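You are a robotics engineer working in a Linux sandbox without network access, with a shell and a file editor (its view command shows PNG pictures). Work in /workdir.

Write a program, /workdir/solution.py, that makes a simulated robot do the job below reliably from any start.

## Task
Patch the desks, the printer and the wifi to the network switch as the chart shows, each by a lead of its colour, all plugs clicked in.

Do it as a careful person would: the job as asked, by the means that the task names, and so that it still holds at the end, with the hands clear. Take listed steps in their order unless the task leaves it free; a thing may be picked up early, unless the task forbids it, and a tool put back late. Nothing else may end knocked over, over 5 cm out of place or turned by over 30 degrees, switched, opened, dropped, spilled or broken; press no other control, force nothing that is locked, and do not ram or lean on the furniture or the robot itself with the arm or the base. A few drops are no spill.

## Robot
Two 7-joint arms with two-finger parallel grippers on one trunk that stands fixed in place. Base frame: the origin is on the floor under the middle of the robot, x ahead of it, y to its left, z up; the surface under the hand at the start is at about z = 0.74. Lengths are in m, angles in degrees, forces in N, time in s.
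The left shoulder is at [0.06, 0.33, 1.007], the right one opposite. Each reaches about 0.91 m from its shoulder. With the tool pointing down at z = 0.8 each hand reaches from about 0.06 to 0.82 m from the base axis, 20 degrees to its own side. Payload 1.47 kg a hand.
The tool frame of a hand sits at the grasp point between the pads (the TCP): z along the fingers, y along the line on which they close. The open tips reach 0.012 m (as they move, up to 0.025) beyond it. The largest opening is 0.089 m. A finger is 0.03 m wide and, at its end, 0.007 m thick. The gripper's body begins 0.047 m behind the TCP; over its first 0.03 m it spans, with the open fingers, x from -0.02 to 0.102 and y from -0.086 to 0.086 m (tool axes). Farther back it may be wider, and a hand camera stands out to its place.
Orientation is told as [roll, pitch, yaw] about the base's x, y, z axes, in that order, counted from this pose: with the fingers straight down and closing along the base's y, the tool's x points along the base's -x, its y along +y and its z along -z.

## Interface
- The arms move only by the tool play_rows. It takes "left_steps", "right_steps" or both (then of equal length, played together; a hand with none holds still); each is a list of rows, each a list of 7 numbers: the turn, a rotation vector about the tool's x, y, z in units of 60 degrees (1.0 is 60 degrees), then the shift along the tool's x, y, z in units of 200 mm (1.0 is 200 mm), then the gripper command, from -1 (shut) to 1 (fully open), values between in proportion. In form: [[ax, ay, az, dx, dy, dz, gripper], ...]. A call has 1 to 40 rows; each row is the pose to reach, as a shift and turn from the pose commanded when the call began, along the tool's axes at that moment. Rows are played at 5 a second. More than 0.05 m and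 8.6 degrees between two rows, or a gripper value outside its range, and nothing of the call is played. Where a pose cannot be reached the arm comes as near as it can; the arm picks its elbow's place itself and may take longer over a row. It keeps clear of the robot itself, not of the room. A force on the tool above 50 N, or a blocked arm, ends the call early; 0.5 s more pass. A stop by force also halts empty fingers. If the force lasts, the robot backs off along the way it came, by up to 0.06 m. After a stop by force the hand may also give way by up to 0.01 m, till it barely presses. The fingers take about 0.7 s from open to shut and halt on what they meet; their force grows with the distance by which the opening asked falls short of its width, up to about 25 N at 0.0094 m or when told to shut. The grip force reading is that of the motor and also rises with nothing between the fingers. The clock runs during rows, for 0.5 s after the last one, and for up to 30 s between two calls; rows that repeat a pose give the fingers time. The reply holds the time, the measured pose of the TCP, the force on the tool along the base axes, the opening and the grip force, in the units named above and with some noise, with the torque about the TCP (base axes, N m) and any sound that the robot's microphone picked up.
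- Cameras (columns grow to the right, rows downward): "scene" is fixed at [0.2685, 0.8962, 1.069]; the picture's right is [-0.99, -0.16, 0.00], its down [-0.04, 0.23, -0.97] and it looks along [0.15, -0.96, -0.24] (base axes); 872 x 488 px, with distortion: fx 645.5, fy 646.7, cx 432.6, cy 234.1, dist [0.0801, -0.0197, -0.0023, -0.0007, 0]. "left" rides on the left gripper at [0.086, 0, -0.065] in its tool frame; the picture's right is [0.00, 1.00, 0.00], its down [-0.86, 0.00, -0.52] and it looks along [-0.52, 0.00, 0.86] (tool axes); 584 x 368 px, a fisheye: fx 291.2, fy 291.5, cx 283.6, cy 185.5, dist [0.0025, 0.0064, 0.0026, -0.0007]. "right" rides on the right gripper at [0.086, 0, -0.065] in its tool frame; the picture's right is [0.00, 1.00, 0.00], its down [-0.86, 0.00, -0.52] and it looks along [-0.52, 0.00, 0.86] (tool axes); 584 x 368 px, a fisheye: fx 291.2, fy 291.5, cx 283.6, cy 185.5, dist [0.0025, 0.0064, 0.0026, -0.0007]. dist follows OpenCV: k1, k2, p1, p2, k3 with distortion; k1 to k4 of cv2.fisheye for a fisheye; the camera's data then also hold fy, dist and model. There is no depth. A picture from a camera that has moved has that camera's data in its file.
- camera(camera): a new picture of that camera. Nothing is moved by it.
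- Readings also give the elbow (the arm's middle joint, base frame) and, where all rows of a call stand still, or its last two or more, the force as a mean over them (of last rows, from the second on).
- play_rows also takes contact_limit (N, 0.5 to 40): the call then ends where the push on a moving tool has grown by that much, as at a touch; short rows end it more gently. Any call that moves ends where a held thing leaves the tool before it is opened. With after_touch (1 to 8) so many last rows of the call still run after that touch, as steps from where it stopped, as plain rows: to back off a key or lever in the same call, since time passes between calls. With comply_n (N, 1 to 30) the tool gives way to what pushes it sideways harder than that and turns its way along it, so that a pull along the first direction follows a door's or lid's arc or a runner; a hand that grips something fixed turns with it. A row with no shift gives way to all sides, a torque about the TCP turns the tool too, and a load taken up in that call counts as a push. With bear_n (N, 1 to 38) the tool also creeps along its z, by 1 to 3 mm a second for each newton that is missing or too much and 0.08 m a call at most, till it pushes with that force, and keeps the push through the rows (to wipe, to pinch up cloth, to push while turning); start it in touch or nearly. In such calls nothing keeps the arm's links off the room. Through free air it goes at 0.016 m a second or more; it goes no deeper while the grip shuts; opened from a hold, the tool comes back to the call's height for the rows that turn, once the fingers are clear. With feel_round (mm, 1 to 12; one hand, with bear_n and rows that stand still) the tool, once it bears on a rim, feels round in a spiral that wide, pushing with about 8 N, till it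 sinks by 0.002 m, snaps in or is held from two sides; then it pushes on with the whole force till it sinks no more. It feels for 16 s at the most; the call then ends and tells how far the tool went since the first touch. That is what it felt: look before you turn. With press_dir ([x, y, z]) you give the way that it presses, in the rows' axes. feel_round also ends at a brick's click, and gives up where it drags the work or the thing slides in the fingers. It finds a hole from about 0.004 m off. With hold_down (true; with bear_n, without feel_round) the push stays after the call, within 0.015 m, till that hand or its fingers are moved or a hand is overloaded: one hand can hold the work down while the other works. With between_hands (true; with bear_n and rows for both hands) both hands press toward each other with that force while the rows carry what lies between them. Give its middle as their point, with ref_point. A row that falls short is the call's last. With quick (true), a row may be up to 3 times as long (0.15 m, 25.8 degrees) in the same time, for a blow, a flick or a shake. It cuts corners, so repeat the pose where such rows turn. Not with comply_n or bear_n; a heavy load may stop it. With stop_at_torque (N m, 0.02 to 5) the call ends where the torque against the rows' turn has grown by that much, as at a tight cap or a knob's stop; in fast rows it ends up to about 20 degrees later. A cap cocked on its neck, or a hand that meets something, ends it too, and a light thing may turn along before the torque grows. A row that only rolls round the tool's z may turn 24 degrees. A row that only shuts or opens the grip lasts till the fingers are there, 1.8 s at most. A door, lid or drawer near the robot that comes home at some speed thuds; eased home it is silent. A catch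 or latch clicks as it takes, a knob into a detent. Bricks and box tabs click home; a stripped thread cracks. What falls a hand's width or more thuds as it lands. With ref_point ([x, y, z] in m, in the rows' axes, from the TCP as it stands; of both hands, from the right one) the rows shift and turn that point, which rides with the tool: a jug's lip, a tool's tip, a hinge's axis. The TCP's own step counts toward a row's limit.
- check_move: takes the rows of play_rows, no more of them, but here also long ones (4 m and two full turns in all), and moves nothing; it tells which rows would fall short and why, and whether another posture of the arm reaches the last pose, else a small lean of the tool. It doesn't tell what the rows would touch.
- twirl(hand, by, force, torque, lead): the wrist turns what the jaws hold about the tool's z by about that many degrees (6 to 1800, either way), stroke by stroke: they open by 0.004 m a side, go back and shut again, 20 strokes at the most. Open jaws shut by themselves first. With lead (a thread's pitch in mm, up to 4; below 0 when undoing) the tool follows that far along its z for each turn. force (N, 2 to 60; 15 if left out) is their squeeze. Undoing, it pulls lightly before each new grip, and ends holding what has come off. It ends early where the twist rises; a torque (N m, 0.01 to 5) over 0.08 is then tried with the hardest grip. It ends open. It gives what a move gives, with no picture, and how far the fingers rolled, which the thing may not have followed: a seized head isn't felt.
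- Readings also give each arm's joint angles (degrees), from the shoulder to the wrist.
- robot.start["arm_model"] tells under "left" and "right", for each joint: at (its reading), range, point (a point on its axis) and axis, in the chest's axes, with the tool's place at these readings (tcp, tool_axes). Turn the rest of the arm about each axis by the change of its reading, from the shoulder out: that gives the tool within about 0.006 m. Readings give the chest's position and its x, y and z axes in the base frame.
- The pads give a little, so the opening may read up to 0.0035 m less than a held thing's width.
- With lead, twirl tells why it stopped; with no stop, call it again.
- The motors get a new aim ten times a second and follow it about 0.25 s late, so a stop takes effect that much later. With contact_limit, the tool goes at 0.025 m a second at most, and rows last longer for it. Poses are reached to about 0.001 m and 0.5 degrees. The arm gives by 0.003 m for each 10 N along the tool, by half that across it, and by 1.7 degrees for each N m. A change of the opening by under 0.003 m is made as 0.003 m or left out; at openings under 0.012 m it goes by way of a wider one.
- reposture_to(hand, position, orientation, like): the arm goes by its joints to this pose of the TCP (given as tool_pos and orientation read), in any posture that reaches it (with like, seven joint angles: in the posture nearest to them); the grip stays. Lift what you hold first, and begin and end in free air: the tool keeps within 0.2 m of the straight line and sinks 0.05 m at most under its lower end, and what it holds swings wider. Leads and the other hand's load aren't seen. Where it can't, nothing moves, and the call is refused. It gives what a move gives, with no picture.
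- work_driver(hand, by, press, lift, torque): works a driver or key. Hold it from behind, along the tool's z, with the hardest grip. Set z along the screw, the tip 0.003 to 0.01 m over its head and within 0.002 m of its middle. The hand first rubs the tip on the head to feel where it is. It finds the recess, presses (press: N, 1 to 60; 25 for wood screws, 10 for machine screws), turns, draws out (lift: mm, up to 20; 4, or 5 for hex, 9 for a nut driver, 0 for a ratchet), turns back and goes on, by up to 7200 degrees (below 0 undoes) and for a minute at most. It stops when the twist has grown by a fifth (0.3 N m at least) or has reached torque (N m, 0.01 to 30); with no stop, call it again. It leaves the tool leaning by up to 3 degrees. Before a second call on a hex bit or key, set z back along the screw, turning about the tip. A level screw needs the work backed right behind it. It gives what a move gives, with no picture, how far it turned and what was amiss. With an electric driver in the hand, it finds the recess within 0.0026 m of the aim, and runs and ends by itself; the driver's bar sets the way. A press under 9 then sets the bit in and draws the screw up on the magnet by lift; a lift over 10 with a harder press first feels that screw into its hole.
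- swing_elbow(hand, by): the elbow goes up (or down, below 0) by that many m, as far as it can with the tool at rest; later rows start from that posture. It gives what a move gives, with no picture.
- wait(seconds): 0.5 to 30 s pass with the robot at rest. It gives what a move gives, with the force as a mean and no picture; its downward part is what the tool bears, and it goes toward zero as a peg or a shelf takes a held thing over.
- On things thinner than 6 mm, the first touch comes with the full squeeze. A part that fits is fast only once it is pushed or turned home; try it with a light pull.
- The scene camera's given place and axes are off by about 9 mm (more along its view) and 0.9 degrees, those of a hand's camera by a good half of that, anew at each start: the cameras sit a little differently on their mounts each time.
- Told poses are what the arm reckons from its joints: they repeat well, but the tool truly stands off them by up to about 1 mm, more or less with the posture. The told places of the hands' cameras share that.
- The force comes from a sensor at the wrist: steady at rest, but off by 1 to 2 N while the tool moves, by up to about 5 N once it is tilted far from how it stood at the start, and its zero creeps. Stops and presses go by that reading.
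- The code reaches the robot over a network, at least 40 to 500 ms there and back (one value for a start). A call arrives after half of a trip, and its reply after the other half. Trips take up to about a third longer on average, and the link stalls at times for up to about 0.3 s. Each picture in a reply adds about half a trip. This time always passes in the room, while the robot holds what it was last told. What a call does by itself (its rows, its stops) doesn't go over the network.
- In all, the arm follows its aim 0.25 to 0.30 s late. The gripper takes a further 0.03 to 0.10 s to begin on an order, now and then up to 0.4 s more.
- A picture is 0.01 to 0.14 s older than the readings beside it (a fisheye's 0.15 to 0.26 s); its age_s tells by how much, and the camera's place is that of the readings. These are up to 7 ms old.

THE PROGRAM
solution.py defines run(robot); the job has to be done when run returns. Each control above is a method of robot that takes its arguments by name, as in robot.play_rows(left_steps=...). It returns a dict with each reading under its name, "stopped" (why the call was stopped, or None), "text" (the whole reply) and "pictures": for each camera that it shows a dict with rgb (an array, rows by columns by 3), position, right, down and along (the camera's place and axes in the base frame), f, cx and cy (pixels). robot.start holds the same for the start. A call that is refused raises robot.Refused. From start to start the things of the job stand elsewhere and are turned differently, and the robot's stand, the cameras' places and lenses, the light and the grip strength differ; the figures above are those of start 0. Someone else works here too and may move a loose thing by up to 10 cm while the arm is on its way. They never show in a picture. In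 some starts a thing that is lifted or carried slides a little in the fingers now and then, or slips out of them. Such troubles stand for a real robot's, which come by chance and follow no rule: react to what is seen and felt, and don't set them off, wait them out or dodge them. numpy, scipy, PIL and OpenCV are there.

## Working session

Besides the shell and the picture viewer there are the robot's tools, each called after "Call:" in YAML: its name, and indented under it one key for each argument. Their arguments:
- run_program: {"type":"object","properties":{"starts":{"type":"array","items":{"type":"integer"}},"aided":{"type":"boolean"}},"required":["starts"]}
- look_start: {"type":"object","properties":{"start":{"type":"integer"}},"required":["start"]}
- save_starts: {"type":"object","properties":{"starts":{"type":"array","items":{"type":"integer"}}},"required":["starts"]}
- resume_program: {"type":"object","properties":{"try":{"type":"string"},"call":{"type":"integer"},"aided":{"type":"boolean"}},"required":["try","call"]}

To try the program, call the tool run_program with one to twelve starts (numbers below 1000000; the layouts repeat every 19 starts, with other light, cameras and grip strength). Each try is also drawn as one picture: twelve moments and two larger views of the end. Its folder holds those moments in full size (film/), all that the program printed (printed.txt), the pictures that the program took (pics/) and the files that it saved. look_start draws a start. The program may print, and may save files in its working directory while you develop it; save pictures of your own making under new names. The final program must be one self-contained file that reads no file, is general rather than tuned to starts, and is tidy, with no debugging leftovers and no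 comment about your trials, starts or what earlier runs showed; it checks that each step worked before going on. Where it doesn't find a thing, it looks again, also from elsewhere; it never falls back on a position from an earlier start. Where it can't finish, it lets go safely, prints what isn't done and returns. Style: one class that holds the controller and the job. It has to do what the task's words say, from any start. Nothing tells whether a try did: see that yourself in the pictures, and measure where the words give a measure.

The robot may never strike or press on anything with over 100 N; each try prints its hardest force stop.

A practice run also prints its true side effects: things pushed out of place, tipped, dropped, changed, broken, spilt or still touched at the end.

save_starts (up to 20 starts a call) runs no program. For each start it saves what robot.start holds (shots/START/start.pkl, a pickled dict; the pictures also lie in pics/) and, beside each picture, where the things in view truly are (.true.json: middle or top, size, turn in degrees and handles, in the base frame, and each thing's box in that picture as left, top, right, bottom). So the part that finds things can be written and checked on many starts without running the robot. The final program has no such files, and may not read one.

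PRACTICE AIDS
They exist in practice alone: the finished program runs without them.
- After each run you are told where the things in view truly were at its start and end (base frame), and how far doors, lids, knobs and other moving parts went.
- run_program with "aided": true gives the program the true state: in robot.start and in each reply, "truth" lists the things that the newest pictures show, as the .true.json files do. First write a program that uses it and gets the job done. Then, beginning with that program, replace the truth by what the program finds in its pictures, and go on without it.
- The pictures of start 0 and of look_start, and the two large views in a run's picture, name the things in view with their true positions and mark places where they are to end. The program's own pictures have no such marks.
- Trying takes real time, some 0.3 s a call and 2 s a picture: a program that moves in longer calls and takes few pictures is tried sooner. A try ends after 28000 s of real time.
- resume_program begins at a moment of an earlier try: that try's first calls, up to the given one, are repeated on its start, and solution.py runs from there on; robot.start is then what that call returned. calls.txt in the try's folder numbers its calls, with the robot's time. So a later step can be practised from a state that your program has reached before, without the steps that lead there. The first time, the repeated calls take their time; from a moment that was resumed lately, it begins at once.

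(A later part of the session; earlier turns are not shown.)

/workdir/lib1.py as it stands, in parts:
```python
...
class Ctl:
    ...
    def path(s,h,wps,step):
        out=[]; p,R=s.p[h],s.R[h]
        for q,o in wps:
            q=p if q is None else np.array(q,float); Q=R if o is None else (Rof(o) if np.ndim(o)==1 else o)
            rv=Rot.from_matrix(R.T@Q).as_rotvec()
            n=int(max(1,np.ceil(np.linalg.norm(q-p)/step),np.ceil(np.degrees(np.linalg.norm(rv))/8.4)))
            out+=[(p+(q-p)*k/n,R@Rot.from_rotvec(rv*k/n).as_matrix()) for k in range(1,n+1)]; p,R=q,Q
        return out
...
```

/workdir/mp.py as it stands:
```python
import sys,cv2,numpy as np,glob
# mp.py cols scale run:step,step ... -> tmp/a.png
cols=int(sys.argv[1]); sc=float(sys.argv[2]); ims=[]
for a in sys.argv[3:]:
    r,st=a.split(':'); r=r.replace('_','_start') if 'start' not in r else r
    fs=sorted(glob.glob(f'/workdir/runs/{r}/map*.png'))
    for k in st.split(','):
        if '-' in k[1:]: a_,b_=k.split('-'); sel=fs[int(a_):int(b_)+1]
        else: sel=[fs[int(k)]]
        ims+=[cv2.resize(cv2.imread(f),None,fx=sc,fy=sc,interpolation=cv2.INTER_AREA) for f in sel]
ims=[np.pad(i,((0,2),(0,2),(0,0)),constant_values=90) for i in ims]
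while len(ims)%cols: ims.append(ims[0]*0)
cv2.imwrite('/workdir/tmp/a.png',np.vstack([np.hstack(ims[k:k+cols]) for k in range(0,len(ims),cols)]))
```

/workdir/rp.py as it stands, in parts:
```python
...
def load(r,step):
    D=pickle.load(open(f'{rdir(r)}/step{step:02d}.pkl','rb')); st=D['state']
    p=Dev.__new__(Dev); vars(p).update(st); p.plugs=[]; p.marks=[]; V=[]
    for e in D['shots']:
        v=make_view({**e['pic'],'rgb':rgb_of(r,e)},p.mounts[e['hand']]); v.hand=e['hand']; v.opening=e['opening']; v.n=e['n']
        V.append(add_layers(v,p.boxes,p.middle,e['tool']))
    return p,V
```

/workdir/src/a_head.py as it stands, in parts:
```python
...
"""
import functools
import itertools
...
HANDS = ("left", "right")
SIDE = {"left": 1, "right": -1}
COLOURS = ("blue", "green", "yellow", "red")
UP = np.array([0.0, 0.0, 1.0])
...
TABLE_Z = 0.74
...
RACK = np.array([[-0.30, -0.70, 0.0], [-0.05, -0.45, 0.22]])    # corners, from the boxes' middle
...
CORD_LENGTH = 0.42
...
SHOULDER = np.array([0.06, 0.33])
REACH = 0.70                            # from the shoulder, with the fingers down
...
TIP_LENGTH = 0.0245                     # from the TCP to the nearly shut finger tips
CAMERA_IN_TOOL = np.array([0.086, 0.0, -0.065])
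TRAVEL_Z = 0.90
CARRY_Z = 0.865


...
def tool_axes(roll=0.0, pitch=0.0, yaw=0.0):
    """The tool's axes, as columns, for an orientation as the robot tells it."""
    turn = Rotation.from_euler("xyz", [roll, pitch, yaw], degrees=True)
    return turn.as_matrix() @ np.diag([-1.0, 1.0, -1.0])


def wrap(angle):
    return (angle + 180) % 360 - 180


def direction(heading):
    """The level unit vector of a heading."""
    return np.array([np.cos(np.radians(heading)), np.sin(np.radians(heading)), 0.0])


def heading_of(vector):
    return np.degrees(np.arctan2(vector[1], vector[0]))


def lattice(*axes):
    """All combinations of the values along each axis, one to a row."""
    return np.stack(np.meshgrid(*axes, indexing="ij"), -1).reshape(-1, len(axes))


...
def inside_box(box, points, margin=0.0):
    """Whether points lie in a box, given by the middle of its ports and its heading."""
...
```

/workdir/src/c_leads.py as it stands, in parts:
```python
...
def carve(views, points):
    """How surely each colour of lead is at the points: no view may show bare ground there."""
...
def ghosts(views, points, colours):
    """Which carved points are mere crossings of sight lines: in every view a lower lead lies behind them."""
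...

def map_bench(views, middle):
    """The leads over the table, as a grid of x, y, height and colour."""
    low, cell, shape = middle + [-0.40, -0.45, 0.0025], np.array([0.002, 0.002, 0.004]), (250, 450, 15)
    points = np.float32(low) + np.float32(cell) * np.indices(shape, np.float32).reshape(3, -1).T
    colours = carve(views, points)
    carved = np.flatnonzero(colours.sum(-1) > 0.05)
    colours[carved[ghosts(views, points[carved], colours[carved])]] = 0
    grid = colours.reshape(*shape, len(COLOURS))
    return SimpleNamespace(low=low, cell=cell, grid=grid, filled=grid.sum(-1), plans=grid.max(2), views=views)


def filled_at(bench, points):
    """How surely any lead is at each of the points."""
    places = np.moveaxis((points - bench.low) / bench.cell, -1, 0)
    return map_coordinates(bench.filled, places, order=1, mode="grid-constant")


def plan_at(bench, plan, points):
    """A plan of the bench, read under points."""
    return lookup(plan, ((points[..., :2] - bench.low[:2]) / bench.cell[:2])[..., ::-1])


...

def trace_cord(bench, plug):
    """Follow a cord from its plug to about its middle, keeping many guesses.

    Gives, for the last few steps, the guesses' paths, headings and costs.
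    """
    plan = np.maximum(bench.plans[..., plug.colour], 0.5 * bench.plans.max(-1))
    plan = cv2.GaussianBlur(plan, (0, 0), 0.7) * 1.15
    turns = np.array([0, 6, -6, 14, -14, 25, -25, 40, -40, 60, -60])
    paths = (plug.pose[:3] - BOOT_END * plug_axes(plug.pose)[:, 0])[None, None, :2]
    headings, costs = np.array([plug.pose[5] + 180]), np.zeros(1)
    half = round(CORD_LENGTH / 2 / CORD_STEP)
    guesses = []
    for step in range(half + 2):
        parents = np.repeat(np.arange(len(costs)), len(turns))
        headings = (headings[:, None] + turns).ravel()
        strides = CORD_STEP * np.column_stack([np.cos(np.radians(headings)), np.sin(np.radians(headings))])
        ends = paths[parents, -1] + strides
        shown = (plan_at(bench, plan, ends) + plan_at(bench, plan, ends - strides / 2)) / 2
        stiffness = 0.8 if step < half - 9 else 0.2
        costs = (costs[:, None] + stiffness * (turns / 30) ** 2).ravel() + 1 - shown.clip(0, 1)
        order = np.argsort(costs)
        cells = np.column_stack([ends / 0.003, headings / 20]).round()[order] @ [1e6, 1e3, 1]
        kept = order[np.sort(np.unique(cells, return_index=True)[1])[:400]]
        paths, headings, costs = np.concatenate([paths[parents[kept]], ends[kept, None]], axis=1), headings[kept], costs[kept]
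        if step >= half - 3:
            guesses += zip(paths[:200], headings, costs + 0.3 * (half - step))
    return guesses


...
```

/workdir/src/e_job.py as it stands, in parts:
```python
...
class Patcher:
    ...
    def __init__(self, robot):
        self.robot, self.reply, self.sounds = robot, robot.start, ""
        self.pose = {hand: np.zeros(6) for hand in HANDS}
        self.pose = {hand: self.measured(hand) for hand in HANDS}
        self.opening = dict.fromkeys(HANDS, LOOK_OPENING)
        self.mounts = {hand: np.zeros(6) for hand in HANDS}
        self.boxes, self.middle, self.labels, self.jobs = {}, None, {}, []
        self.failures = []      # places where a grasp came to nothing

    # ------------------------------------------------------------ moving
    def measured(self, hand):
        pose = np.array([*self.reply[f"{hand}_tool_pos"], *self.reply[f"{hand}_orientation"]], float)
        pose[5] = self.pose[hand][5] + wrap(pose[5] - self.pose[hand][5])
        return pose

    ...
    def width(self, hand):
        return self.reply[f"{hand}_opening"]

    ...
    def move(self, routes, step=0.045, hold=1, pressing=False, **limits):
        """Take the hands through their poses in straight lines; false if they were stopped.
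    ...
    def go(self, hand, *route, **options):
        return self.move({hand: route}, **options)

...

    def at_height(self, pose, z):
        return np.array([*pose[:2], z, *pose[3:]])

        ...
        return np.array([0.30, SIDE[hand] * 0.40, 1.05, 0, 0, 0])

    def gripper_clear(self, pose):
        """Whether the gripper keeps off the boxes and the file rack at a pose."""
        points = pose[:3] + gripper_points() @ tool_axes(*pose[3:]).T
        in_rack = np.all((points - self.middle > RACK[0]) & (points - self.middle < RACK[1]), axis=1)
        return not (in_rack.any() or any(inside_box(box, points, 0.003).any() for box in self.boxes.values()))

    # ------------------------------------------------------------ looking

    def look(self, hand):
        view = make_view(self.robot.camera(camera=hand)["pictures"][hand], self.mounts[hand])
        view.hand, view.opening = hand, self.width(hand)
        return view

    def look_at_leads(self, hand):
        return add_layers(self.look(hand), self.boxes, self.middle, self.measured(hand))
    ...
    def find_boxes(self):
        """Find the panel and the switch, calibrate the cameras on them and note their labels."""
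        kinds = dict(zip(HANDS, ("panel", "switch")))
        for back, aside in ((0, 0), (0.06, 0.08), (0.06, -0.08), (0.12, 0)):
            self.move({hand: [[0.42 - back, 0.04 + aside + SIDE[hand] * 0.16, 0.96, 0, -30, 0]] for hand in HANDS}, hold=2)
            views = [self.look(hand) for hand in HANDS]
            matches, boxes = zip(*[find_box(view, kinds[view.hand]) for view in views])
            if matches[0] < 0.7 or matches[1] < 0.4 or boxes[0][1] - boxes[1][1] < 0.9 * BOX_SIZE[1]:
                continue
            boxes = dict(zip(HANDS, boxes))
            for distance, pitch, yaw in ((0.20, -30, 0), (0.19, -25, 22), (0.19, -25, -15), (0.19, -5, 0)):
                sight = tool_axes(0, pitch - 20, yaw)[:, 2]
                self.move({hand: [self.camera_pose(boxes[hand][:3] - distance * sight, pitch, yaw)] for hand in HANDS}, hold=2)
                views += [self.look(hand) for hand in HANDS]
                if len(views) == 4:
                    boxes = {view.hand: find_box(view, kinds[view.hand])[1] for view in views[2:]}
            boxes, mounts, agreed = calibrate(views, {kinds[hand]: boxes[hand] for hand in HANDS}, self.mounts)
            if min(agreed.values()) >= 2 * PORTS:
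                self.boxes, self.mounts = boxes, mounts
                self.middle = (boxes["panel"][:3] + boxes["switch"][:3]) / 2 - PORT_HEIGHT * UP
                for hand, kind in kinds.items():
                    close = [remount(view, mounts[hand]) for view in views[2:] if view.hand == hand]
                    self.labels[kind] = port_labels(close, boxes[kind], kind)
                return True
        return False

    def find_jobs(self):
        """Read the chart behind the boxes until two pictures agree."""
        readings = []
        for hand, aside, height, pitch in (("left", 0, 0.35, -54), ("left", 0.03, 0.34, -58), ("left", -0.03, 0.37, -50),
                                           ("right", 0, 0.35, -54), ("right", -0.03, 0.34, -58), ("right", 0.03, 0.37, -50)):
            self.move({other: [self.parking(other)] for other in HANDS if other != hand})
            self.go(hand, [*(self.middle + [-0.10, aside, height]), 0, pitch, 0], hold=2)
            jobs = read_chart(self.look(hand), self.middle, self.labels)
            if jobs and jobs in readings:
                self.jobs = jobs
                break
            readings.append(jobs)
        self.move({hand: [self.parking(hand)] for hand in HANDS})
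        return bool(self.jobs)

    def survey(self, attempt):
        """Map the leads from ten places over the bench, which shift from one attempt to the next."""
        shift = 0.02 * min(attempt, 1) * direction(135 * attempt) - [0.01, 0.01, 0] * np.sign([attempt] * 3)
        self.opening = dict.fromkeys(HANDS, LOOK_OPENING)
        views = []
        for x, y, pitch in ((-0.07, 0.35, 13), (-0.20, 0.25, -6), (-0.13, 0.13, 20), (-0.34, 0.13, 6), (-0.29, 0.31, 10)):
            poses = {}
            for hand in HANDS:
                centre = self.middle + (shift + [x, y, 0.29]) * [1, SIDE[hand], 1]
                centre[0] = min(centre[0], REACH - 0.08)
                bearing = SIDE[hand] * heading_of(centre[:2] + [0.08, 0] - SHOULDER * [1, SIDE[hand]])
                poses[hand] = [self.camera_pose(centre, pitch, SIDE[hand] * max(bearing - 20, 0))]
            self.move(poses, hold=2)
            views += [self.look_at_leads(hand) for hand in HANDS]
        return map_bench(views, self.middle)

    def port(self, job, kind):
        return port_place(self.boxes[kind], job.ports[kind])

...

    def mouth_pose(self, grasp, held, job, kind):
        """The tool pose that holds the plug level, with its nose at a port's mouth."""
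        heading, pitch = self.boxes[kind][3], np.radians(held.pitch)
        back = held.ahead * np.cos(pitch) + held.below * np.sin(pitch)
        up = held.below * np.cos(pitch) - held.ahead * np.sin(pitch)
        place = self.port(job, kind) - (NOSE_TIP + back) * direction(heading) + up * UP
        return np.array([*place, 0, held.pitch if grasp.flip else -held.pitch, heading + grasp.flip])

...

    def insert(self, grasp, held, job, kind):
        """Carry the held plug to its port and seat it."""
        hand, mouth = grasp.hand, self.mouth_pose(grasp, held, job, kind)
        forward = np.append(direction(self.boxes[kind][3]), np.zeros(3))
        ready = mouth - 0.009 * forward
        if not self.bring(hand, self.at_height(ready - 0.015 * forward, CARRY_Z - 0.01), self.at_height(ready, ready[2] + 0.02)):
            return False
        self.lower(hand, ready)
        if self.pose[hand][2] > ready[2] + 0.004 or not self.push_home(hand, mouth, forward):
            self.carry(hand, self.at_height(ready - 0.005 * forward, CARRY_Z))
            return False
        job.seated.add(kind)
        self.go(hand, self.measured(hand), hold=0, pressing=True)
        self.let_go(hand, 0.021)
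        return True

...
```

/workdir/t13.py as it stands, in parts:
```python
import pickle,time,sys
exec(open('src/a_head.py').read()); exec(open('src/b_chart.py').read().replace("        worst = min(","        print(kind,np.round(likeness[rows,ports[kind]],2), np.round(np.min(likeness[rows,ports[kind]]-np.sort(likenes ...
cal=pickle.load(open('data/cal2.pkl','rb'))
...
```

View /workdir/tmp/a.png

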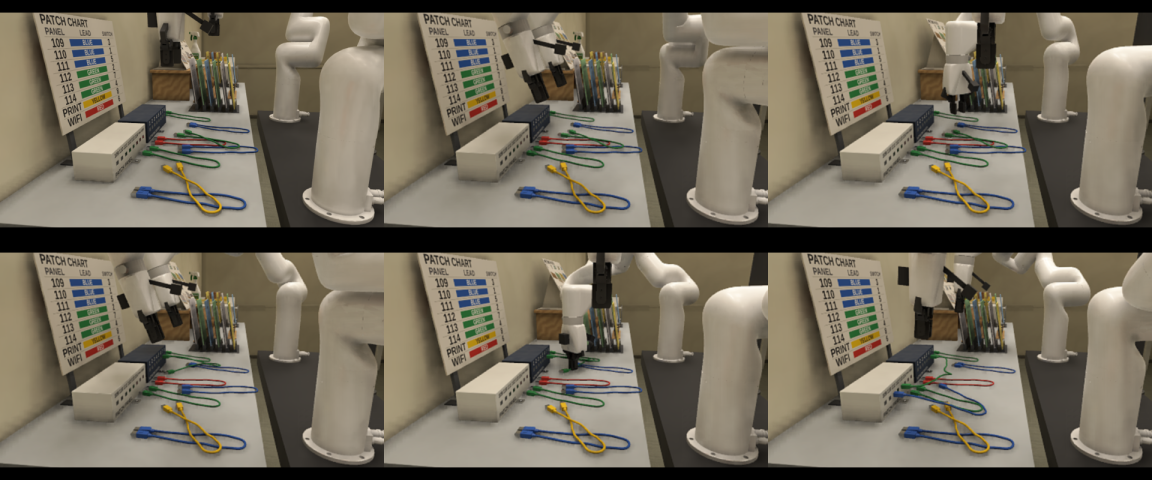

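```bash
cd /workdir && python3 -c "
import cv2,glob,numpy as np
fs=sorted(glob.glob('runs/011_start0/film/*.png'))
ims=[cv2.imread(f) for f in fs[6:8]]+[cv2.imread(f) for f in sorted(glob.glob('runs/011_start5/film/*.png'))[5:7]]
cv2.imwrite('tmp/a.png',np.vstack([np.hstack(ims[k:k+2]) for k in (0,2)]))"; cat shots/0/pics/000_scene.true.json | python3 -c "
import json,sys
d=json.load(sys.stdin)
for t in (d if isinstance(d,list) else d.get('things',d)): print(str(t)[:230])" | tail -12
```

```text
{'name': 'blue plug', 'centre': [0.432, -0.162, 0.746], 'size': [0.014, 0.012, 0.047], 'yaw': -107.0, 'tilt': 90, 'foot_top_z': [0.74, 0.752], 'box': [423, 252, 449, 262]}
{'name': 'blue plug', 'centre': [0.434, -0.178, 0.746], 'size': [0.014, 0.012, 0.047], 'yaw': -100.0, 'tilt': 90, 'foot_top_z': [0.74, 0.752], 'box': [423, 249, 449, 256]}
{'name': 'blue patch lead', 'centre': [0.338, 0.355, 0.743], 'corners': [[0.247, 0.345, 0.742], [0.441, 0.343, 0.746], [0.441, 0.362, 0.746], [0.247, 0.375, 0.742]], 'top_z': 0.746, 'box': [343, 402, 560, 448]}
{'name': 'blue plug', 'centre': [0.463, 0.361, 0.746], 'size': [0.014, 0.012, 0.047], 'yaw': -94.0, 'tilt': 90, 'foot_top_z': [0.74, 0.752], 'box': [296, 403, 346, 424]}
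{'name': 'blue plug', 'centre': [0.463, 0.343, 0.746], 'size': [0.014, 0.012, 0.047], 'yaw': -88.0, 'tilt': 90, 'foot_top_z': [0.74, 0.752], 'box': [302, 395, 351, 411]}
{'name': 'green patch lead', 'centre': [0.34, 0.0, 0.748], 'corners': [[0.252, 0.035, 0.747], [0.42, -0.063, 0.747], [0.436, -0.034, 0.746], [0.272, 0.058, 0.747]], 'top_z': 0.752, 'box': [423, 273, 545, 310]}
{'name': 'green plug', 'centre': [0.457, -0.039, 0.747], 'size': [0.014, 0.012, 0.047], 'yaw': 77.0, 'tilt': 92, 'foot_top_z': [0.74, 0.753], 'box': [393, 273, 423, 284]}
{'name': 'green plug', 'centre': [0.435, -0.078, 0.746], 'size': [0.014, 0.012, 0.047], 'yaw': 45.0, 'tilt': 88, 'foot_top_z': [0.74, 0.753], 'box': [416, 265, 437, 278]}
{'name': 'green patch lead', 'centre': [0.399, 0.152, 0.743], 'corners': [[0.31, 0.162, 0.742], [0.494, 0.102, 0.746], [0.503, 0.14, 0.746], [0.312, 0.193, 0.742]], 'top_z': 0.746, 'box': [347, 309, 500, 354]}
{'name': 'green plug', 'centre': [0.524, 0.135, 0.746], 'size': [0.014, 0.012, 0.047], 'yaw': -104.0, 'tilt': 90, 'foot_top_z': [0.74, 0.752], 'box': [314, 312, 349, 326]}
{'name': 'green plug', 'centre': [0.514, 0.096, 0.746], 'size': [0.014, 0.012, 0.047], 'yaw': -104.0, 'tilt': 90, 'foot_top_z': [0.74, 0.752], 'box': [331, 303, 364, 315]}
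{'name': 'green patch lead', 'centre': [0.463, -0.289, 0.743], 'corners': [[0.374, -0.274, 0.742], [0.554, -0.343, 0.746], [0.568, -0.306, 0.746], [0.379, -0.243, 0.742]], 'top_z': 0.746, 'box': [380, 227, 479, 248]}
```

View /workdir/tmp/a.png

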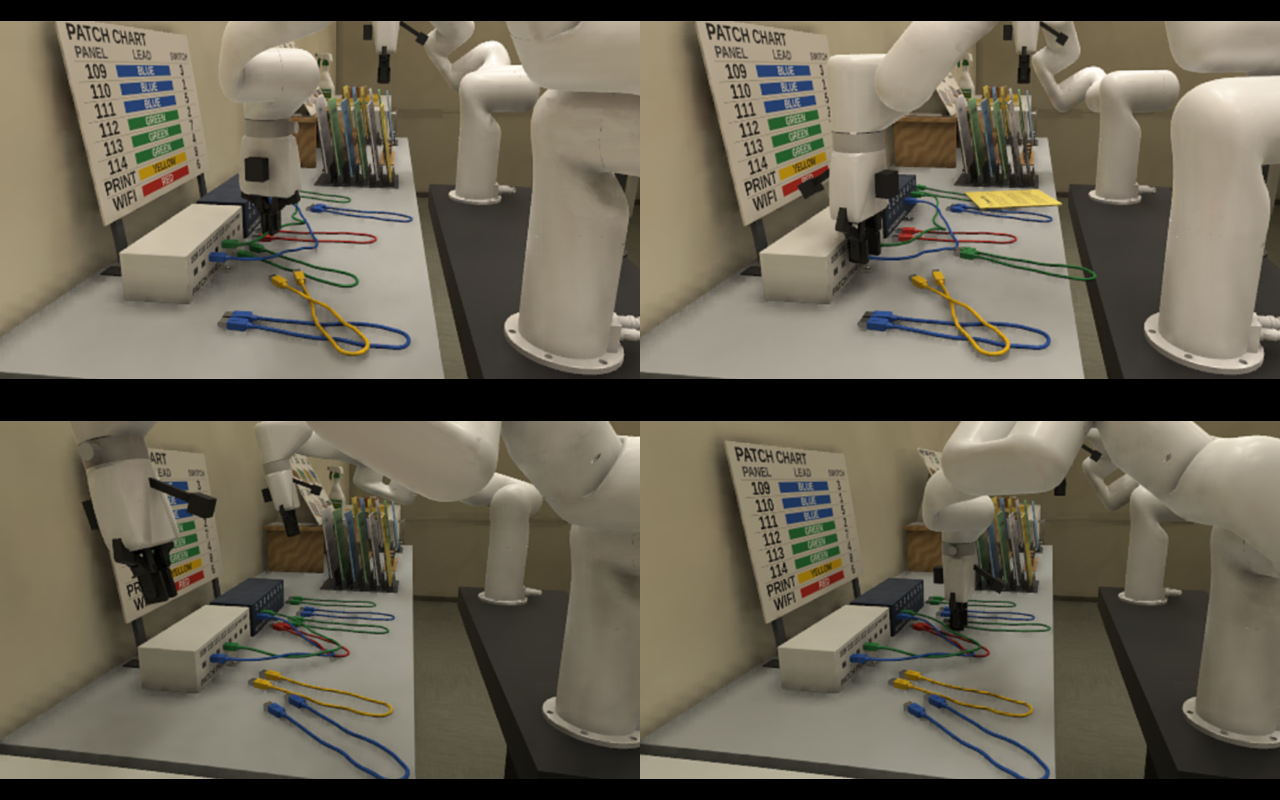

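```bash
cd /workdir
st(){ awk "/^== step $2 /,/^== step $(($2+1)) /" runs/011_start$1/out.txt | grep -A14 "> take" | cut -c1-260 | sed 's/; the commanded.*//' ; }; st 0 0 | head -8; echo; st 0 8; echo; st 3 8; echo; st 3 9
```

```text
  > take left [0.3960 0.1052 0.7665 0.0 0.0 11.4]
      #41 t=57.1 l n=16 cl=3 p=[0.3971, 0.1044, 0.7691] o=[-0.3, -0.3, 11.2] F=[0.5, 0.1, 1.6] w=0.0277 stopped in row 16 (left hand): the force on the tool changed by as much as was asked
      #42 t=58.1 l n=1 cl=None p=[0.3961, 0.1043, 0.7695] o=[-0.3, -0.3, 11.2] F=[0.9, -0.3, 0.8] w=0.0277
      #43 t=59.3 l n=1 cl=None p=[0.3962, 0.1045, 0.7696] o=[-0.4, -0.3, 11.2] F=[0.7, -0.3, 0.2] w=0.0148
  < take 0.0148
  < pick {ahead=0.0124 below=0.0236 pitch=0.0000 upright=True}
      #44 t=61.7 l n=5 cl=4 p=[0.3964, 0.1047, 0.8137] o=[-0.4, -0.3, 11.2] F=[0.5, -0.3, 0.2] w=0.0 stopped in row 3 (left hand): the held thing left the tool
      #45 t=63.3 l n=4 cl=None p=[0.3965, 0.1044, 0.7834] o=[-0.3, -0.3, 11.3] F=[0.5, -0.1, 0.2] w=0.0

  > take left [0.4748 0.1248 0.7999 0.0 0.0 78.1]
      #269 t=448.5 l n=18 cl=3 p=[0.4746, 0.1248, 0.7997] o=[0.1, -0.1, 77.9] F=[0.9, -1.1, -0.1] w=0.0144
      #270 t=449.7 l n=1 cl=None p=[0.4749, 0.125, 0.8] o=[0.1, -0.1, 77.9] F=[1.1, -0.8, -0.1] w=0.0043
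  < take 0.0043
      #271 t=450.9 l n=1 cl=4 p=[0.4754, 0.1253, 0.8115] o=[-0.1, 0.4, 78.4] F=[1.4, -0.6, -1.4] w=0.0043
      #272 t=452.3 l n=4 cl=4 p=[0.4734, 0.1229, 0.8107] o=[-0.2, 0.3, 78.4] F=[2.8, 0.7, -1.2] w=0.0043 stopped in row 1 (left hand): the force on the tool changed by as much as was asked
      #273 t=453.3 l n=1 cl=None p=[0.4744, 0.1243, 0.8123] o=[-0.2, 0.4, 78.4] F=[1.5, -0.4, -1.3] w=0.0043
      #274 t=456.1 l n=12 cl=3 p=[0.4752, 0.125, 0.7832] o=[-0.2, 0.3, 78.4] F=[2.0, 0.0, 1.1] w=0.0043 stopped in row 10 (left hand): the force on the tool changed by as much as was asked
      #275 t=457.0 l n=1 cl=None p=[0.475, 0.1249, 0.7831] o=[-0.2, 0.3, 78.4] F=[1.8, 0.0, 0.9] w=0.0043
      #276 t=458.2 l n=1 cl=None p=[0.4749, 0.1243, 0.7838] o=[-0.2, 0.3, 78.4] F=[0.8, -1.4, -0.6] w=0.0144
      #277 t=462.3 l n=5 cl=4 p=[0.4748, 0.124, 0.8658] o=[-0.2, 0.3, 78.4] F=[0.9, -1.3, -0.6] w=0.0144
  < advance None
== step 9 call 277 t=462.3 real=790 cpu=49 seated=4

  > take right [0.4453 0.1194 0.7843 0.0 0.0 -81.3]
      #284 t=436.9 r n=18 cl=3 p=[0.4451, 0.1198, 0.7843] o=[-0.3, 0.0, -81.2] F=[0.7, -0.1, -0.2] w=0.0137 hardest press of base, trunk or arm so far: 51 N
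      #285 t=437.9 r n=1 cl=None p=[0.4452, 0.1199, 0.7843] o=[-0.2, 0.1, -81.2] F=[1.2, 0.4, -0.4] w=0.0042 hardest press of base, trunk or arm so far: 51 N
  < take 0.0042
      #286 t=439.0 r n=1 cl=4 p=[0.4452, 0.119, 0.7968] o=[0.2, 0.3, -81.3] F=[0.9, 0.6, -0.7] w=0.0042 hardest press of base, trunk or arm so far: 51 N
      #287 t=440.4 r n=2 cl=4 p=[0.4363, 0.1217, 0.7976] o=[0.7, 0.4, -81.5] F=[2.4, 1.6, -0.5] w=0.0046 hardest press of base, trunk or arm so far: 51 N stopped in row 1 (right hand): the force on the tool changed by as much as was asked
      #288 t=441.3 r n=1 cl=None p=[0.4441, 0.1177, 0.7948] o=[-0.3, 0.0, -81.5] F=[0.4, 0.4, -0.5] w=0.0042 hardest press of base, trunk or arm so far: 51 N
      #289 t=443.6 r n=7 cl=3 p=[0.4453, 0.1176, 0.7698] o=[-0.3, 0.0, -81.5] F=[0.6, 0.7, 1.4] w=0.0042 hardest press of base, trunk or arm so far: 51 N stopped in row 7 (right hand): the force on the tool changed by as much as was asked
      #290 t=444.4 r n=1 cl=None p=[0.4446, 0.1174, 0.7703] o=[-0.3, 0.0, -81.5] F=[1.0, 1.4, 0.8] w=0.0042 hardest press of base, trunk or arm so far: 51 N
      #291 t=445.5 r n=1 cl=None p=[0.4445, 0.1173, 0.7702] o=[-0.3, 0.0, -81.5] F=[0.0, -0.3, -0.2] w=0.0141 hardest press of base, trunk or arm so far: 51 N
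      #292 t=449.9 r n=5 cl=4 p=[0.4441, 0.1171, 0.8648] o=[-0.2, 0.0, -81.5] F=[-0.1, 0.1, -0.5] w=0.0141 hardest press of base, trunk or arm so far: 51 N
  < advance None
== step 9 call 292 t=449.9 real=943 cpu=48 seated=5

  > take right [0.4442 0.1212 0.7825 0.0 0.0 -79.0]
      #309 t=472.7 r n=18 cl=3 p=[0.4441, 0.1212, 0.7826] o=[-0.1, 0.1, -79.0] F=[0.3, -0.2, -0.3] w=0.0141 hardest press of base, trunk or arm so far: 51 N
      #310 t=473.7 r n=1 cl=None p=[0.4441, 0.1212, 0.7825] o=[-0.1, 0.1, -79.0] F=[0.3, -0.1, -0.5] w=0.0046 hardest press of base, trunk or arm so far: 51 N
  < take 0.0046
      #311 t=475.0 r n=1 cl=4 p=[0.4443, 0.1211, 0.7948] o=[-0.1, 0.1, -79.0] F=[0.6, -0.1, -0.8] w=0.0046 hardest press of base, trunk or arm so far: 51 N
      #312 t=476.5 r n=3 cl=4 p=[0.4339, 0.1234, 0.7961] o=[0.4, 0.3, -79.5] F=[2.8, 1.4, -0.6] w=0.0046 hardest press of base, trunk or arm so far: 51 N stopped in row 2 (right hand): the force on the tool changed by as much as was asked
      #313 t=477.5 r n=2 cl=None p=[0.443, 0.1203, 0.7929] o=[-0.2, -0.3, -78.6] F=[1.1, 0.2, -0.7] w=0.0046 hardest press of base, trunk or arm so far: 51 N
      #314 t=479.5 r n=7 cl=3 p=[0.4435, 0.1203, 0.7696] o=[-0.1, -0.4, -78.6] F=[1.2, 0.3, 2.3] w=0.0046 hardest press of base, trunk or arm so far: 51 N
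      #315 t=480.6 r n=1 cl=None p=[0.442, 0.1201, 0.7691] o=[-0.6, -0.6, -78.6] F=[-0.1, -0.4, 3.1] w=0.0144 hardest press of base, trunk or arm so far: 51 N
      #316 t=485.1 r n=5 cl=4 p=[0.4437, 0.12, 0.8638] o=[-0.5, -0.5, -78.6] F=[0.1, -0.4, -0.5] w=0.0144 hardest press of base, trunk or arm so far: 51 N
  < advance None
== step 10 call 316 t=485.1 real=1017 cpu=51 seated=5
```

```bash
cd /workdir && python3 mp.py 2 0.9 011_0:1,2,8,9 011_3:8,9
```

```text
(no output)
```

View /workdir/tmp/a.png

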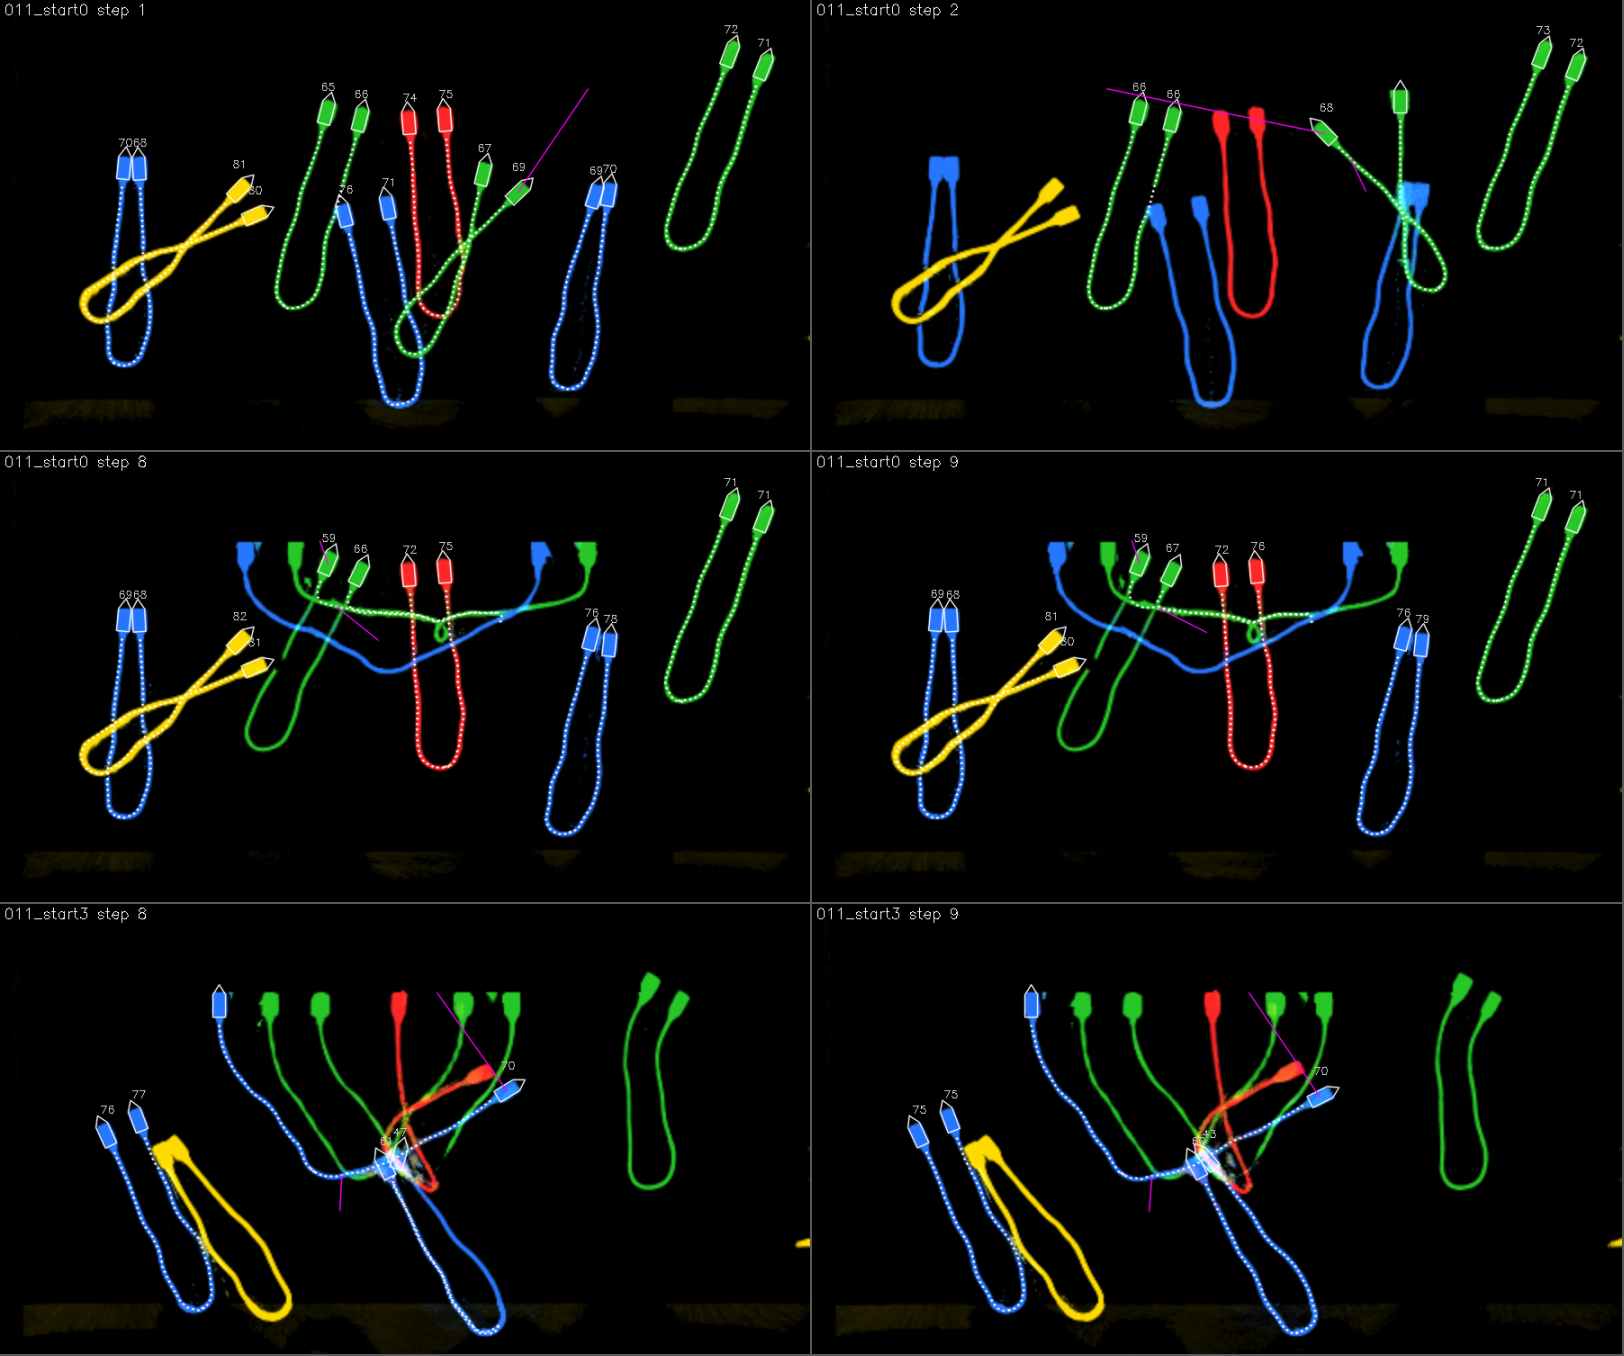

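```bash
cd /workdir && mkdir -p old && cp -r src old/src_011
python3 - <<'E'
import re
s=open('src/c_leads.py').read()
old=s[s.index("def trace_cord"):s.index("    turns = np.array([0, 6")]
new='''def trace_cord(bench, plug):
    """Follow a cord from its plug to about its middle, keeping many guesses.

    Gives, for the last few steps, the guesses' paths, headings and costs. The cord of a plug
    that lies on the table is not sought up among the patched ones.
    """
    own = bench.plans[..., plug.colour]
    if plug.pose[2] < TABLE_Z + 0.012:
        own = np.where(bench.off_arcs < 0.025, bench.grid[:, :, :4, plug.colour].max(2), own)
    plan = cv2.GaussianBlur(np.maximum(own, 0.5 * bench.plans.max(-1)), (0, 0), 0.7) * 1.15
'''
s=s.replace(old,new)
old=s[s.index("def map_bench"):s.index("def filled_at")]
new='''def map_bench(views, middle, arcs):
    """The leads over the table, as a grid of x, y, height and colour, with a plan of the patched ones' zone."""
    low, cell, shape = middle + [-0.40, -0.45, 0.0025], np.array([0.002, 0.002, 0.004]), (250, 450, 15)
    points = np.float32(low) + np.float32(cell) * np.indices(shape, np.float32).reshape(3, -1).T
    colours = carve(views, points)
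    carved = np.flatnonzero(colours.sum(-1) > 0.05)
    colours[carved[ghosts(views, points[carved], colours[carved])]] = 0
    grid = colours.reshape(*shape, len(COLOURS))
    bench = SimpleNamespace(low=low, cell=cell, grid=grid, filled=grid.sum(-1), plans=grid.max(2), views=views)
    bench.off_arcs = distances(bench, zone_plan(bench, arcs))
    return bench


def plan_cells(bench, points):
    """The cells under points, as OpenCV draws them."""
    return np.int32(np.round((points[:, :2] - bench.low[:2]) / bench.cell[:2]))[:, ::-1]


def zone_plan(bench, outlines):
    """A plan that is one inside these outlines."""
    plan = np.zeros(bench.filled.shape[:2], np.uint8)
    for outline in outlines:
        cv2.fillPoly(plan, [plan_cells(bench, outline)], 1)
    return plan


def distances(bench, taken):
    """For each place on a plan, the distance to the nearest one that is taken."""
    return np.minimum(cv2.distanceTransform(np.uint8(taken == 0), cv2.DIST_L2, 3) * np.float32(bench.cell[0]), 1)


'''
s=s.replace(old,new)
s+='''

def cord_heights(bench, path):
    """The height of what lies along a path; not a number where nothing shows."""
    heights = bench.low[2] + bench.cell[2] * np.arange(bench.filled.shape[2])
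    columns = filled_at(bench, np.stack(np.broadcast_arrays(path[:, :1], path[:, 1:], heights), -1)) ** 2
    return np.where(columns.max(1) > 0.2, columns @ heights / (columns.sum(1) + 1e-9), np.nan)


def underneath(bench, path, other):
    """How surely a cord passes under another one, from -1 to 1; zero if they do not cross."""
    gaps = np.linalg.norm(path[:, None] - other, axis=-1)
    if gaps.min() > 0.005:
        return 0.0
    heights = []
    for cord, apart, k in zip((path, other), (gaps.min(1), gaps.min(0)), np.unravel_index(gaps.argmin(), gaps.shape)):
        beside = [i for i in np.argsort(np.abs(np.arange(len(cord)) - k)) if apart[i] > 0.008][:6]
        heights.append(np.nan_to_num(cord_heights(bench, cord[beside]), nan=TABLE_Z).mean() if beside else TABLE_Z)
    return float(np.clip((heights[1] - heights[0]) / 0.002, -1, 1))


def make_lead(plug, other):
    """A loose lead, its plugs named by the side on which their legs leave the bend."""
    bend = (plug.cord[-1] + other.cord[-1]) / 2
    legs = [end.cord[-14:-6].mean(0) - bend for end in (plug, other)]
    on_left = wrap(heading_of(legs[0]) - heading_of(legs[1])) > 0
    return SimpleNamespace(colour=plug.colour, bend=bend, cord=np.vstack([plug.cord, other.cord[::-1]]),
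                           plugs=dict(zip(HANDS, (plug, other) if on_left else (other, plug))))
'''
open('src/c_leads.py','w').write(s)
s=open('src/a_head.py').read()
s=s.replace('''COLOURS = (''','''OTHER = {"left": "right", "right": "left"}
BOX_OF = {"left": "panel", "right": "switch"}
COLOURS = (''')
s=s.replace('''TRAVEL_Z = 0.90
CARRY_Z = 0.865
''','''ELBOW_UP = [0.0, 0.0, 0.0, 110.0, 0.0, 90.0, -130.0]     # joint angles
CARRY_Z = 0.855
TRAVEL_Z = 0.90
HANGING_Z = 0.97                        # a lead held by both plugs is off the table
''')
s=s.replace('''def lattice(''','''def turned(pose, centre, angle):
    """A pose turned about the vertical through a centre."""
    offset = Rotation.from_euler("z", angle, degrees=True).apply([*(pose[:2] - centre[:2]), 0])
    return np.array([*(centre[:2] + offset[:2]), *pose[2:5], pose[5] + angle])


def at_height(pose, z):
    return np.array([*pose[:2], z, *pose[3:]])


def lattice(''')
open('src/a_head.py','w').write(s)
E
cat > src/d_plan.py <<'E'


# ---------------------------------------------------------------- room for the hands

def reaches(hand, pose):
    """Whether a hand can stand at a pose with its fingers about down and its elbow up."""
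    offset = pose[:2] - SHOULDER * [1, SIDE[hand]]
    return (0.24 < np.hypot(*offset) < REACH and -12 < SIDE[hand] * (pose[5] - heading_of(offset)) < 300
            and SIDE[hand] * pose[1] > -0.25)


@functools.cache
def gripper_points():
    """Points all over the fingers, their links, the gripper's body and its camera, in the tool frame."""
    blocks = (((-0.015, 0.015), 0.025, (-0.018, TIP_LENGTH)), ((-0.02, 0.02), 0.05, (-0.04, -0.03)),
              ((-0.022, 0.022), 0.066, (-0.06, -0.042)), ((-0.035, 0.035), 0.053, (-0.2, -0.047)),
              ((-0.055, 0.0), 0.04, (-0.2, -0.083)), ((0.035, 0.115), 0.025, (-0.12, -0.045)))
    return np.vstack([lattice(np.linspace(*x, 5), np.linspace(-y, y, 7), np.linspace(*z, 2)) for x, y, z in blocks])


def hands_apart(hand, pose, other_pose):
    """Whether two hands leave each other room, each on its own side."""
    discs = [[(at[:2], 0.07), (at[:2] - 0.09 * direction(at[5])[:2], 0.035)] for at in (pose, other_pose)]
    gap = min(np.linalg.norm(a - b) - r - s for (a, r), (b, s) in itertools.product(*discs))
    return gap > 0.06 and SIDE[hand] * (pose[1] - other_pose[1]) > 0.10


def without(bench, plugs):
    """The bench with these plugs and their halves of the cord taken off it."""
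    kept = np.ones(bench.filled.shape[:2], np.uint8)
    for plug in plugs:
        cells = plan_cells(bench, np.vstack([plug.pose[:2] + 0.01 * direction(plug.pose[5])[:2], plug.cord]))
        cv2.polylines(kept, [cells], False, 0, 6)
        cv2.polylines(kept, [cells[:2]], False, 0, 10)
    return SimpleNamespace(**{**vars(bench), "filled": bench.filled * kept[..., None]})


def clutter(bench, pose, opening, core):
    """The volume of leads, in cubic mm, in the way of fingers that come down round a core this wide."""
    spots = lattice(np.linspace(-0.016, 0.016, 17), np.arange(core / 2 + 0.003, opening / 2 + 0.013, 0.002),
                    np.arange(0.004, 0.05, 0.004))
    spots = spots[(spots[:, 1] < opening / 2 + 0.0075) | (spots[:, 2] > 0.014)]
    axes = np.array([direction(pose[5]), direction(pose[5] + 90), UP])
    return 16 * filled_at(bench, pose[:3] - TIP_LENGTH * UP + np.vstack([spots, spots * [1, -1, 1]]) @ axes).sum()


def room_plan(bench, height=1.0):
    """For each place, the distance to the nearest lead under some height."""
    return distances(bench, cv2.blur(bench.filled[:, :, :round(height / bench.cell[2])].max(2), (2, 2)) > 0.4)


def cramp(bench, room, place, heading):
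    """How cramped a plug would lie at a place, from 0 to 1."""
    along = place[:2] + np.outer([-0.025, -0.01, 0.005, 0.02], direction(heading)[:2])
    return np.clip(1 - np.minimum(plan_at(bench, room, along), plan_at(bench, bench.off_arcs, along)) / 0.035, 0, 1).mean()


def arc_outline(ports):
    """The corners of the V in which a patched lead hangs between two ports."""
    boots = [port[:2] - [0.05, 0] for port in ports]
    sag = np.sqrt(max((CORD_LENGTH / 2 - 0.015) ** 2 - np.sum((boots[0] - boots[1]) ** 2) / 4, 0))
    return np.array([ports[0][:2], boots[0], (boots[0] + boots[1]) / 2 - [sag, 0], boots[1], ports[1][:2]])
E
python3 - <<'E'
s=open('/workdir/src/e_job.py').read()
head=s[:s.index("    def at_height(")]
look=s[s.index("    # ------------------------------------------------------------ looking"):s.index("    def survey(")]
mouth=s[s.index("    def mouth_pose("):s.index("    def insert(")]
head=head.replace('''        self.failures = []      # places where a grasp came to nothing
''','''        self.tried = []         # places of earlier grasps that did not patch a lead
        self.in_hand = None     # where the lead that is being worked on was last laid
''')
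moving='''    def holding(self, hand):
        return self.opening[hand] == 0 and self.width(hand) > 0.002

    def carry(self, routes):
        """Move gently among the leads; if something catches, go a little back and give false."""
        for poses in zip(*routes.values()):
            starts = dict(self.pose)
            if not self.move({hand: [pose] for hand, pose in zip(routes, poses)}, step=0.02, hold=0, contact_limit=4):
                backs = {hand: starts[hand] - self.pose[hand] for hand in routes}
                self.move({hand: [self.pose[hand] + back * 0.02 / max(np.linalg.norm(back[:3]), 0.02)]
                           for hand, back in backs.items()}, step=0.01, hold=0)
                return False
        return True

    def rise(self, hand):
        """Take the empty hand up out of the leads, trying to each side if a cord clings to it."""
        for aside in (0, 90, -90, 180):
            if self.carry({hand: [at_height(self.pose[hand], max(self.pose[hand][2], CARRY_Z))]}):
                return
            pose = self.pose[hand] + [*(0.02 * direction(aside)), 0, 0, 0]
            if self.gripper_clear(pose):
                self.carry({hand: [pose]})

    def lower(self, hand, pose):
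        """Go gently down to a pose, or till something is touched and then a little back."""
        if not self.go(hand, pose, step=0.004, hold=0, contact_limit=3):
            self.go(hand, self.pose[hand] + [0, 0, 0.0008, 0, 0, 0], hold=0)

    def parking(self, hand):
        return np.array([0.36, SIDE[hand] * 0.42, 1.06, 0, 0, SIDE[hand] * 60])

    def park(self):
        """Take both hands aside and raise the elbows, which creep outward as the arms work."""
        self.move({hand: [at_height(self.pose[hand], max(self.pose[hand][2], TRAVEL_Z + 0.1)), self.parking(hand)]
                   for hand in HANDS})
        for hand in HANDS:
            if np.abs(np.array(self.reply[f"{hand}_joint angles"])[[2, 4]]).max() > 15:
                pose = [*map(float, self.parking(hand))]
                with contextlib.suppress(self.robot.Refused):
                    self.reply = self.robot.reposture_to(hand=hand, position=pose[:3], orientation=pose[3:], like=ELBOW_UP)
                self.pose[hand] = self.measured(hand)

    def gripper_clear(self, pose):
        """Whether the gripper keeps off the boxes and the file rack at a pose."""
        points = pose[:3] + gripper_points() @ tool_axes(*pose[3:]).T
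        in_rack = np.all((points - self.middle > RACK[0]) & (points - self.middle < RACK[1]), axis=1)
        return not (in_rack.any() or any(inside_box(box, points, 0.003).any() for box in self.boxes.values()))

    def can_stand(self, hand, pose):
        """Whether a hand can go to a pose, beside the other one if that is holding a plug."""
        return (reaches(hand, pose) and self.gripper_clear(pose)
                and (not self.holding(OTHER[hand]) or hands_apart(hand, pose, self.pose[OTHER[hand]])))

'''
look=look.replace('''        kinds = dict(zip(HANDS, ("panel", "switch")))
''','').replace('kinds','BOX_OF').replace('''        self.move({hand: [self.parking(hand)] for hand in HANDS})
        return bool(self.jobs)''','''        return bool(self.jobs)''')
rest=open('/workdir/tmp/rest.py').read() if False else ''
open('/workdir/tmp/e_head.py','w').write(head+moving+look)
open('/workdir/tmp/e_mouth.py','w').write(mouth)
E
sed -i 's/^import functools/import contextlib\nimport functools/' src/a_head.py; cat src/b_chart.py | tail -30
```

```text
    sign = 1 if kind == "panel" else -1
    labels = np.median([[glyph(sign * brightness(view, port_place(box, port, right, down))) for port in range(PORTS)]
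                        for view in views], axis=0)
    return labels / np.linalg.norm(labels, axis=1, keepdims=True)


def read_chart(view, middle, labels):
    """The chart's rows, each a colour and a port on each box; none if it is not clear."""
    y, z = np.meshgrid(0.3 - 0.001 * np.arange(600), 0.5 - 0.001 * np.arange(420))
    sheet = lookup(view.rgb, project(view, middle + np.stack([0.145 + 0.13 * z, y, z], -1)))
    shades = sheet[..., :2].mean(-1)
    shares = colour_shares(sheet, np.median(sheet[shades > np.percentile(shades, 60)], axis=0))
    bars = []
    for colour in range(len(COLOURS)):
        solid = cv2.morphologyEx(np.uint8(shares[..., colour] > 0.48), cv2.MORPH_CLOSE, np.ones((1, 121), np.uint8))
        _, _, sizes, centres = cv2.connectedComponentsWithStats(cv2.morphologyEx(solid, cv2.MORPH_OPEN, np.ones((7, 7), np.uint8)))
        bars += [(*centre, size[2], colour) for size, centre in zip(sizes[1:], centres[1:]) if size[2] > 100 and size[3] < 40]
    if len(bars) != PORTS:
        return []
    pitch = np.ptp([bar[1] for bar in bars]) / (PORTS - 1)
    ports = {}
    for kind, place, half in (("panel", -0.79, 0.26), ("switch", 0.79, 0.1)):
        prints = np.array([glyph(cv2.getRectSubPix(shades, (round(2 * half * width), round(0.88 * pitch)), (x + place * width, row)))
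                           for x, row, width, _ in bars])
        likeness = prints @ labels[kind].T
        rows, ports[kind] = linear_sum_assignment(-likeness)
        if np.any(likeness[rows, ports[kind]] < np.maximum(likeness.max(1) - 0.05, 0.4)):
            return []
    return [SimpleNamespace(colour=bar[3], ports={kind: int(ports[kind][k]) for kind in ports}, seated=set())
            for k, bar in enumerate(bars)]
```

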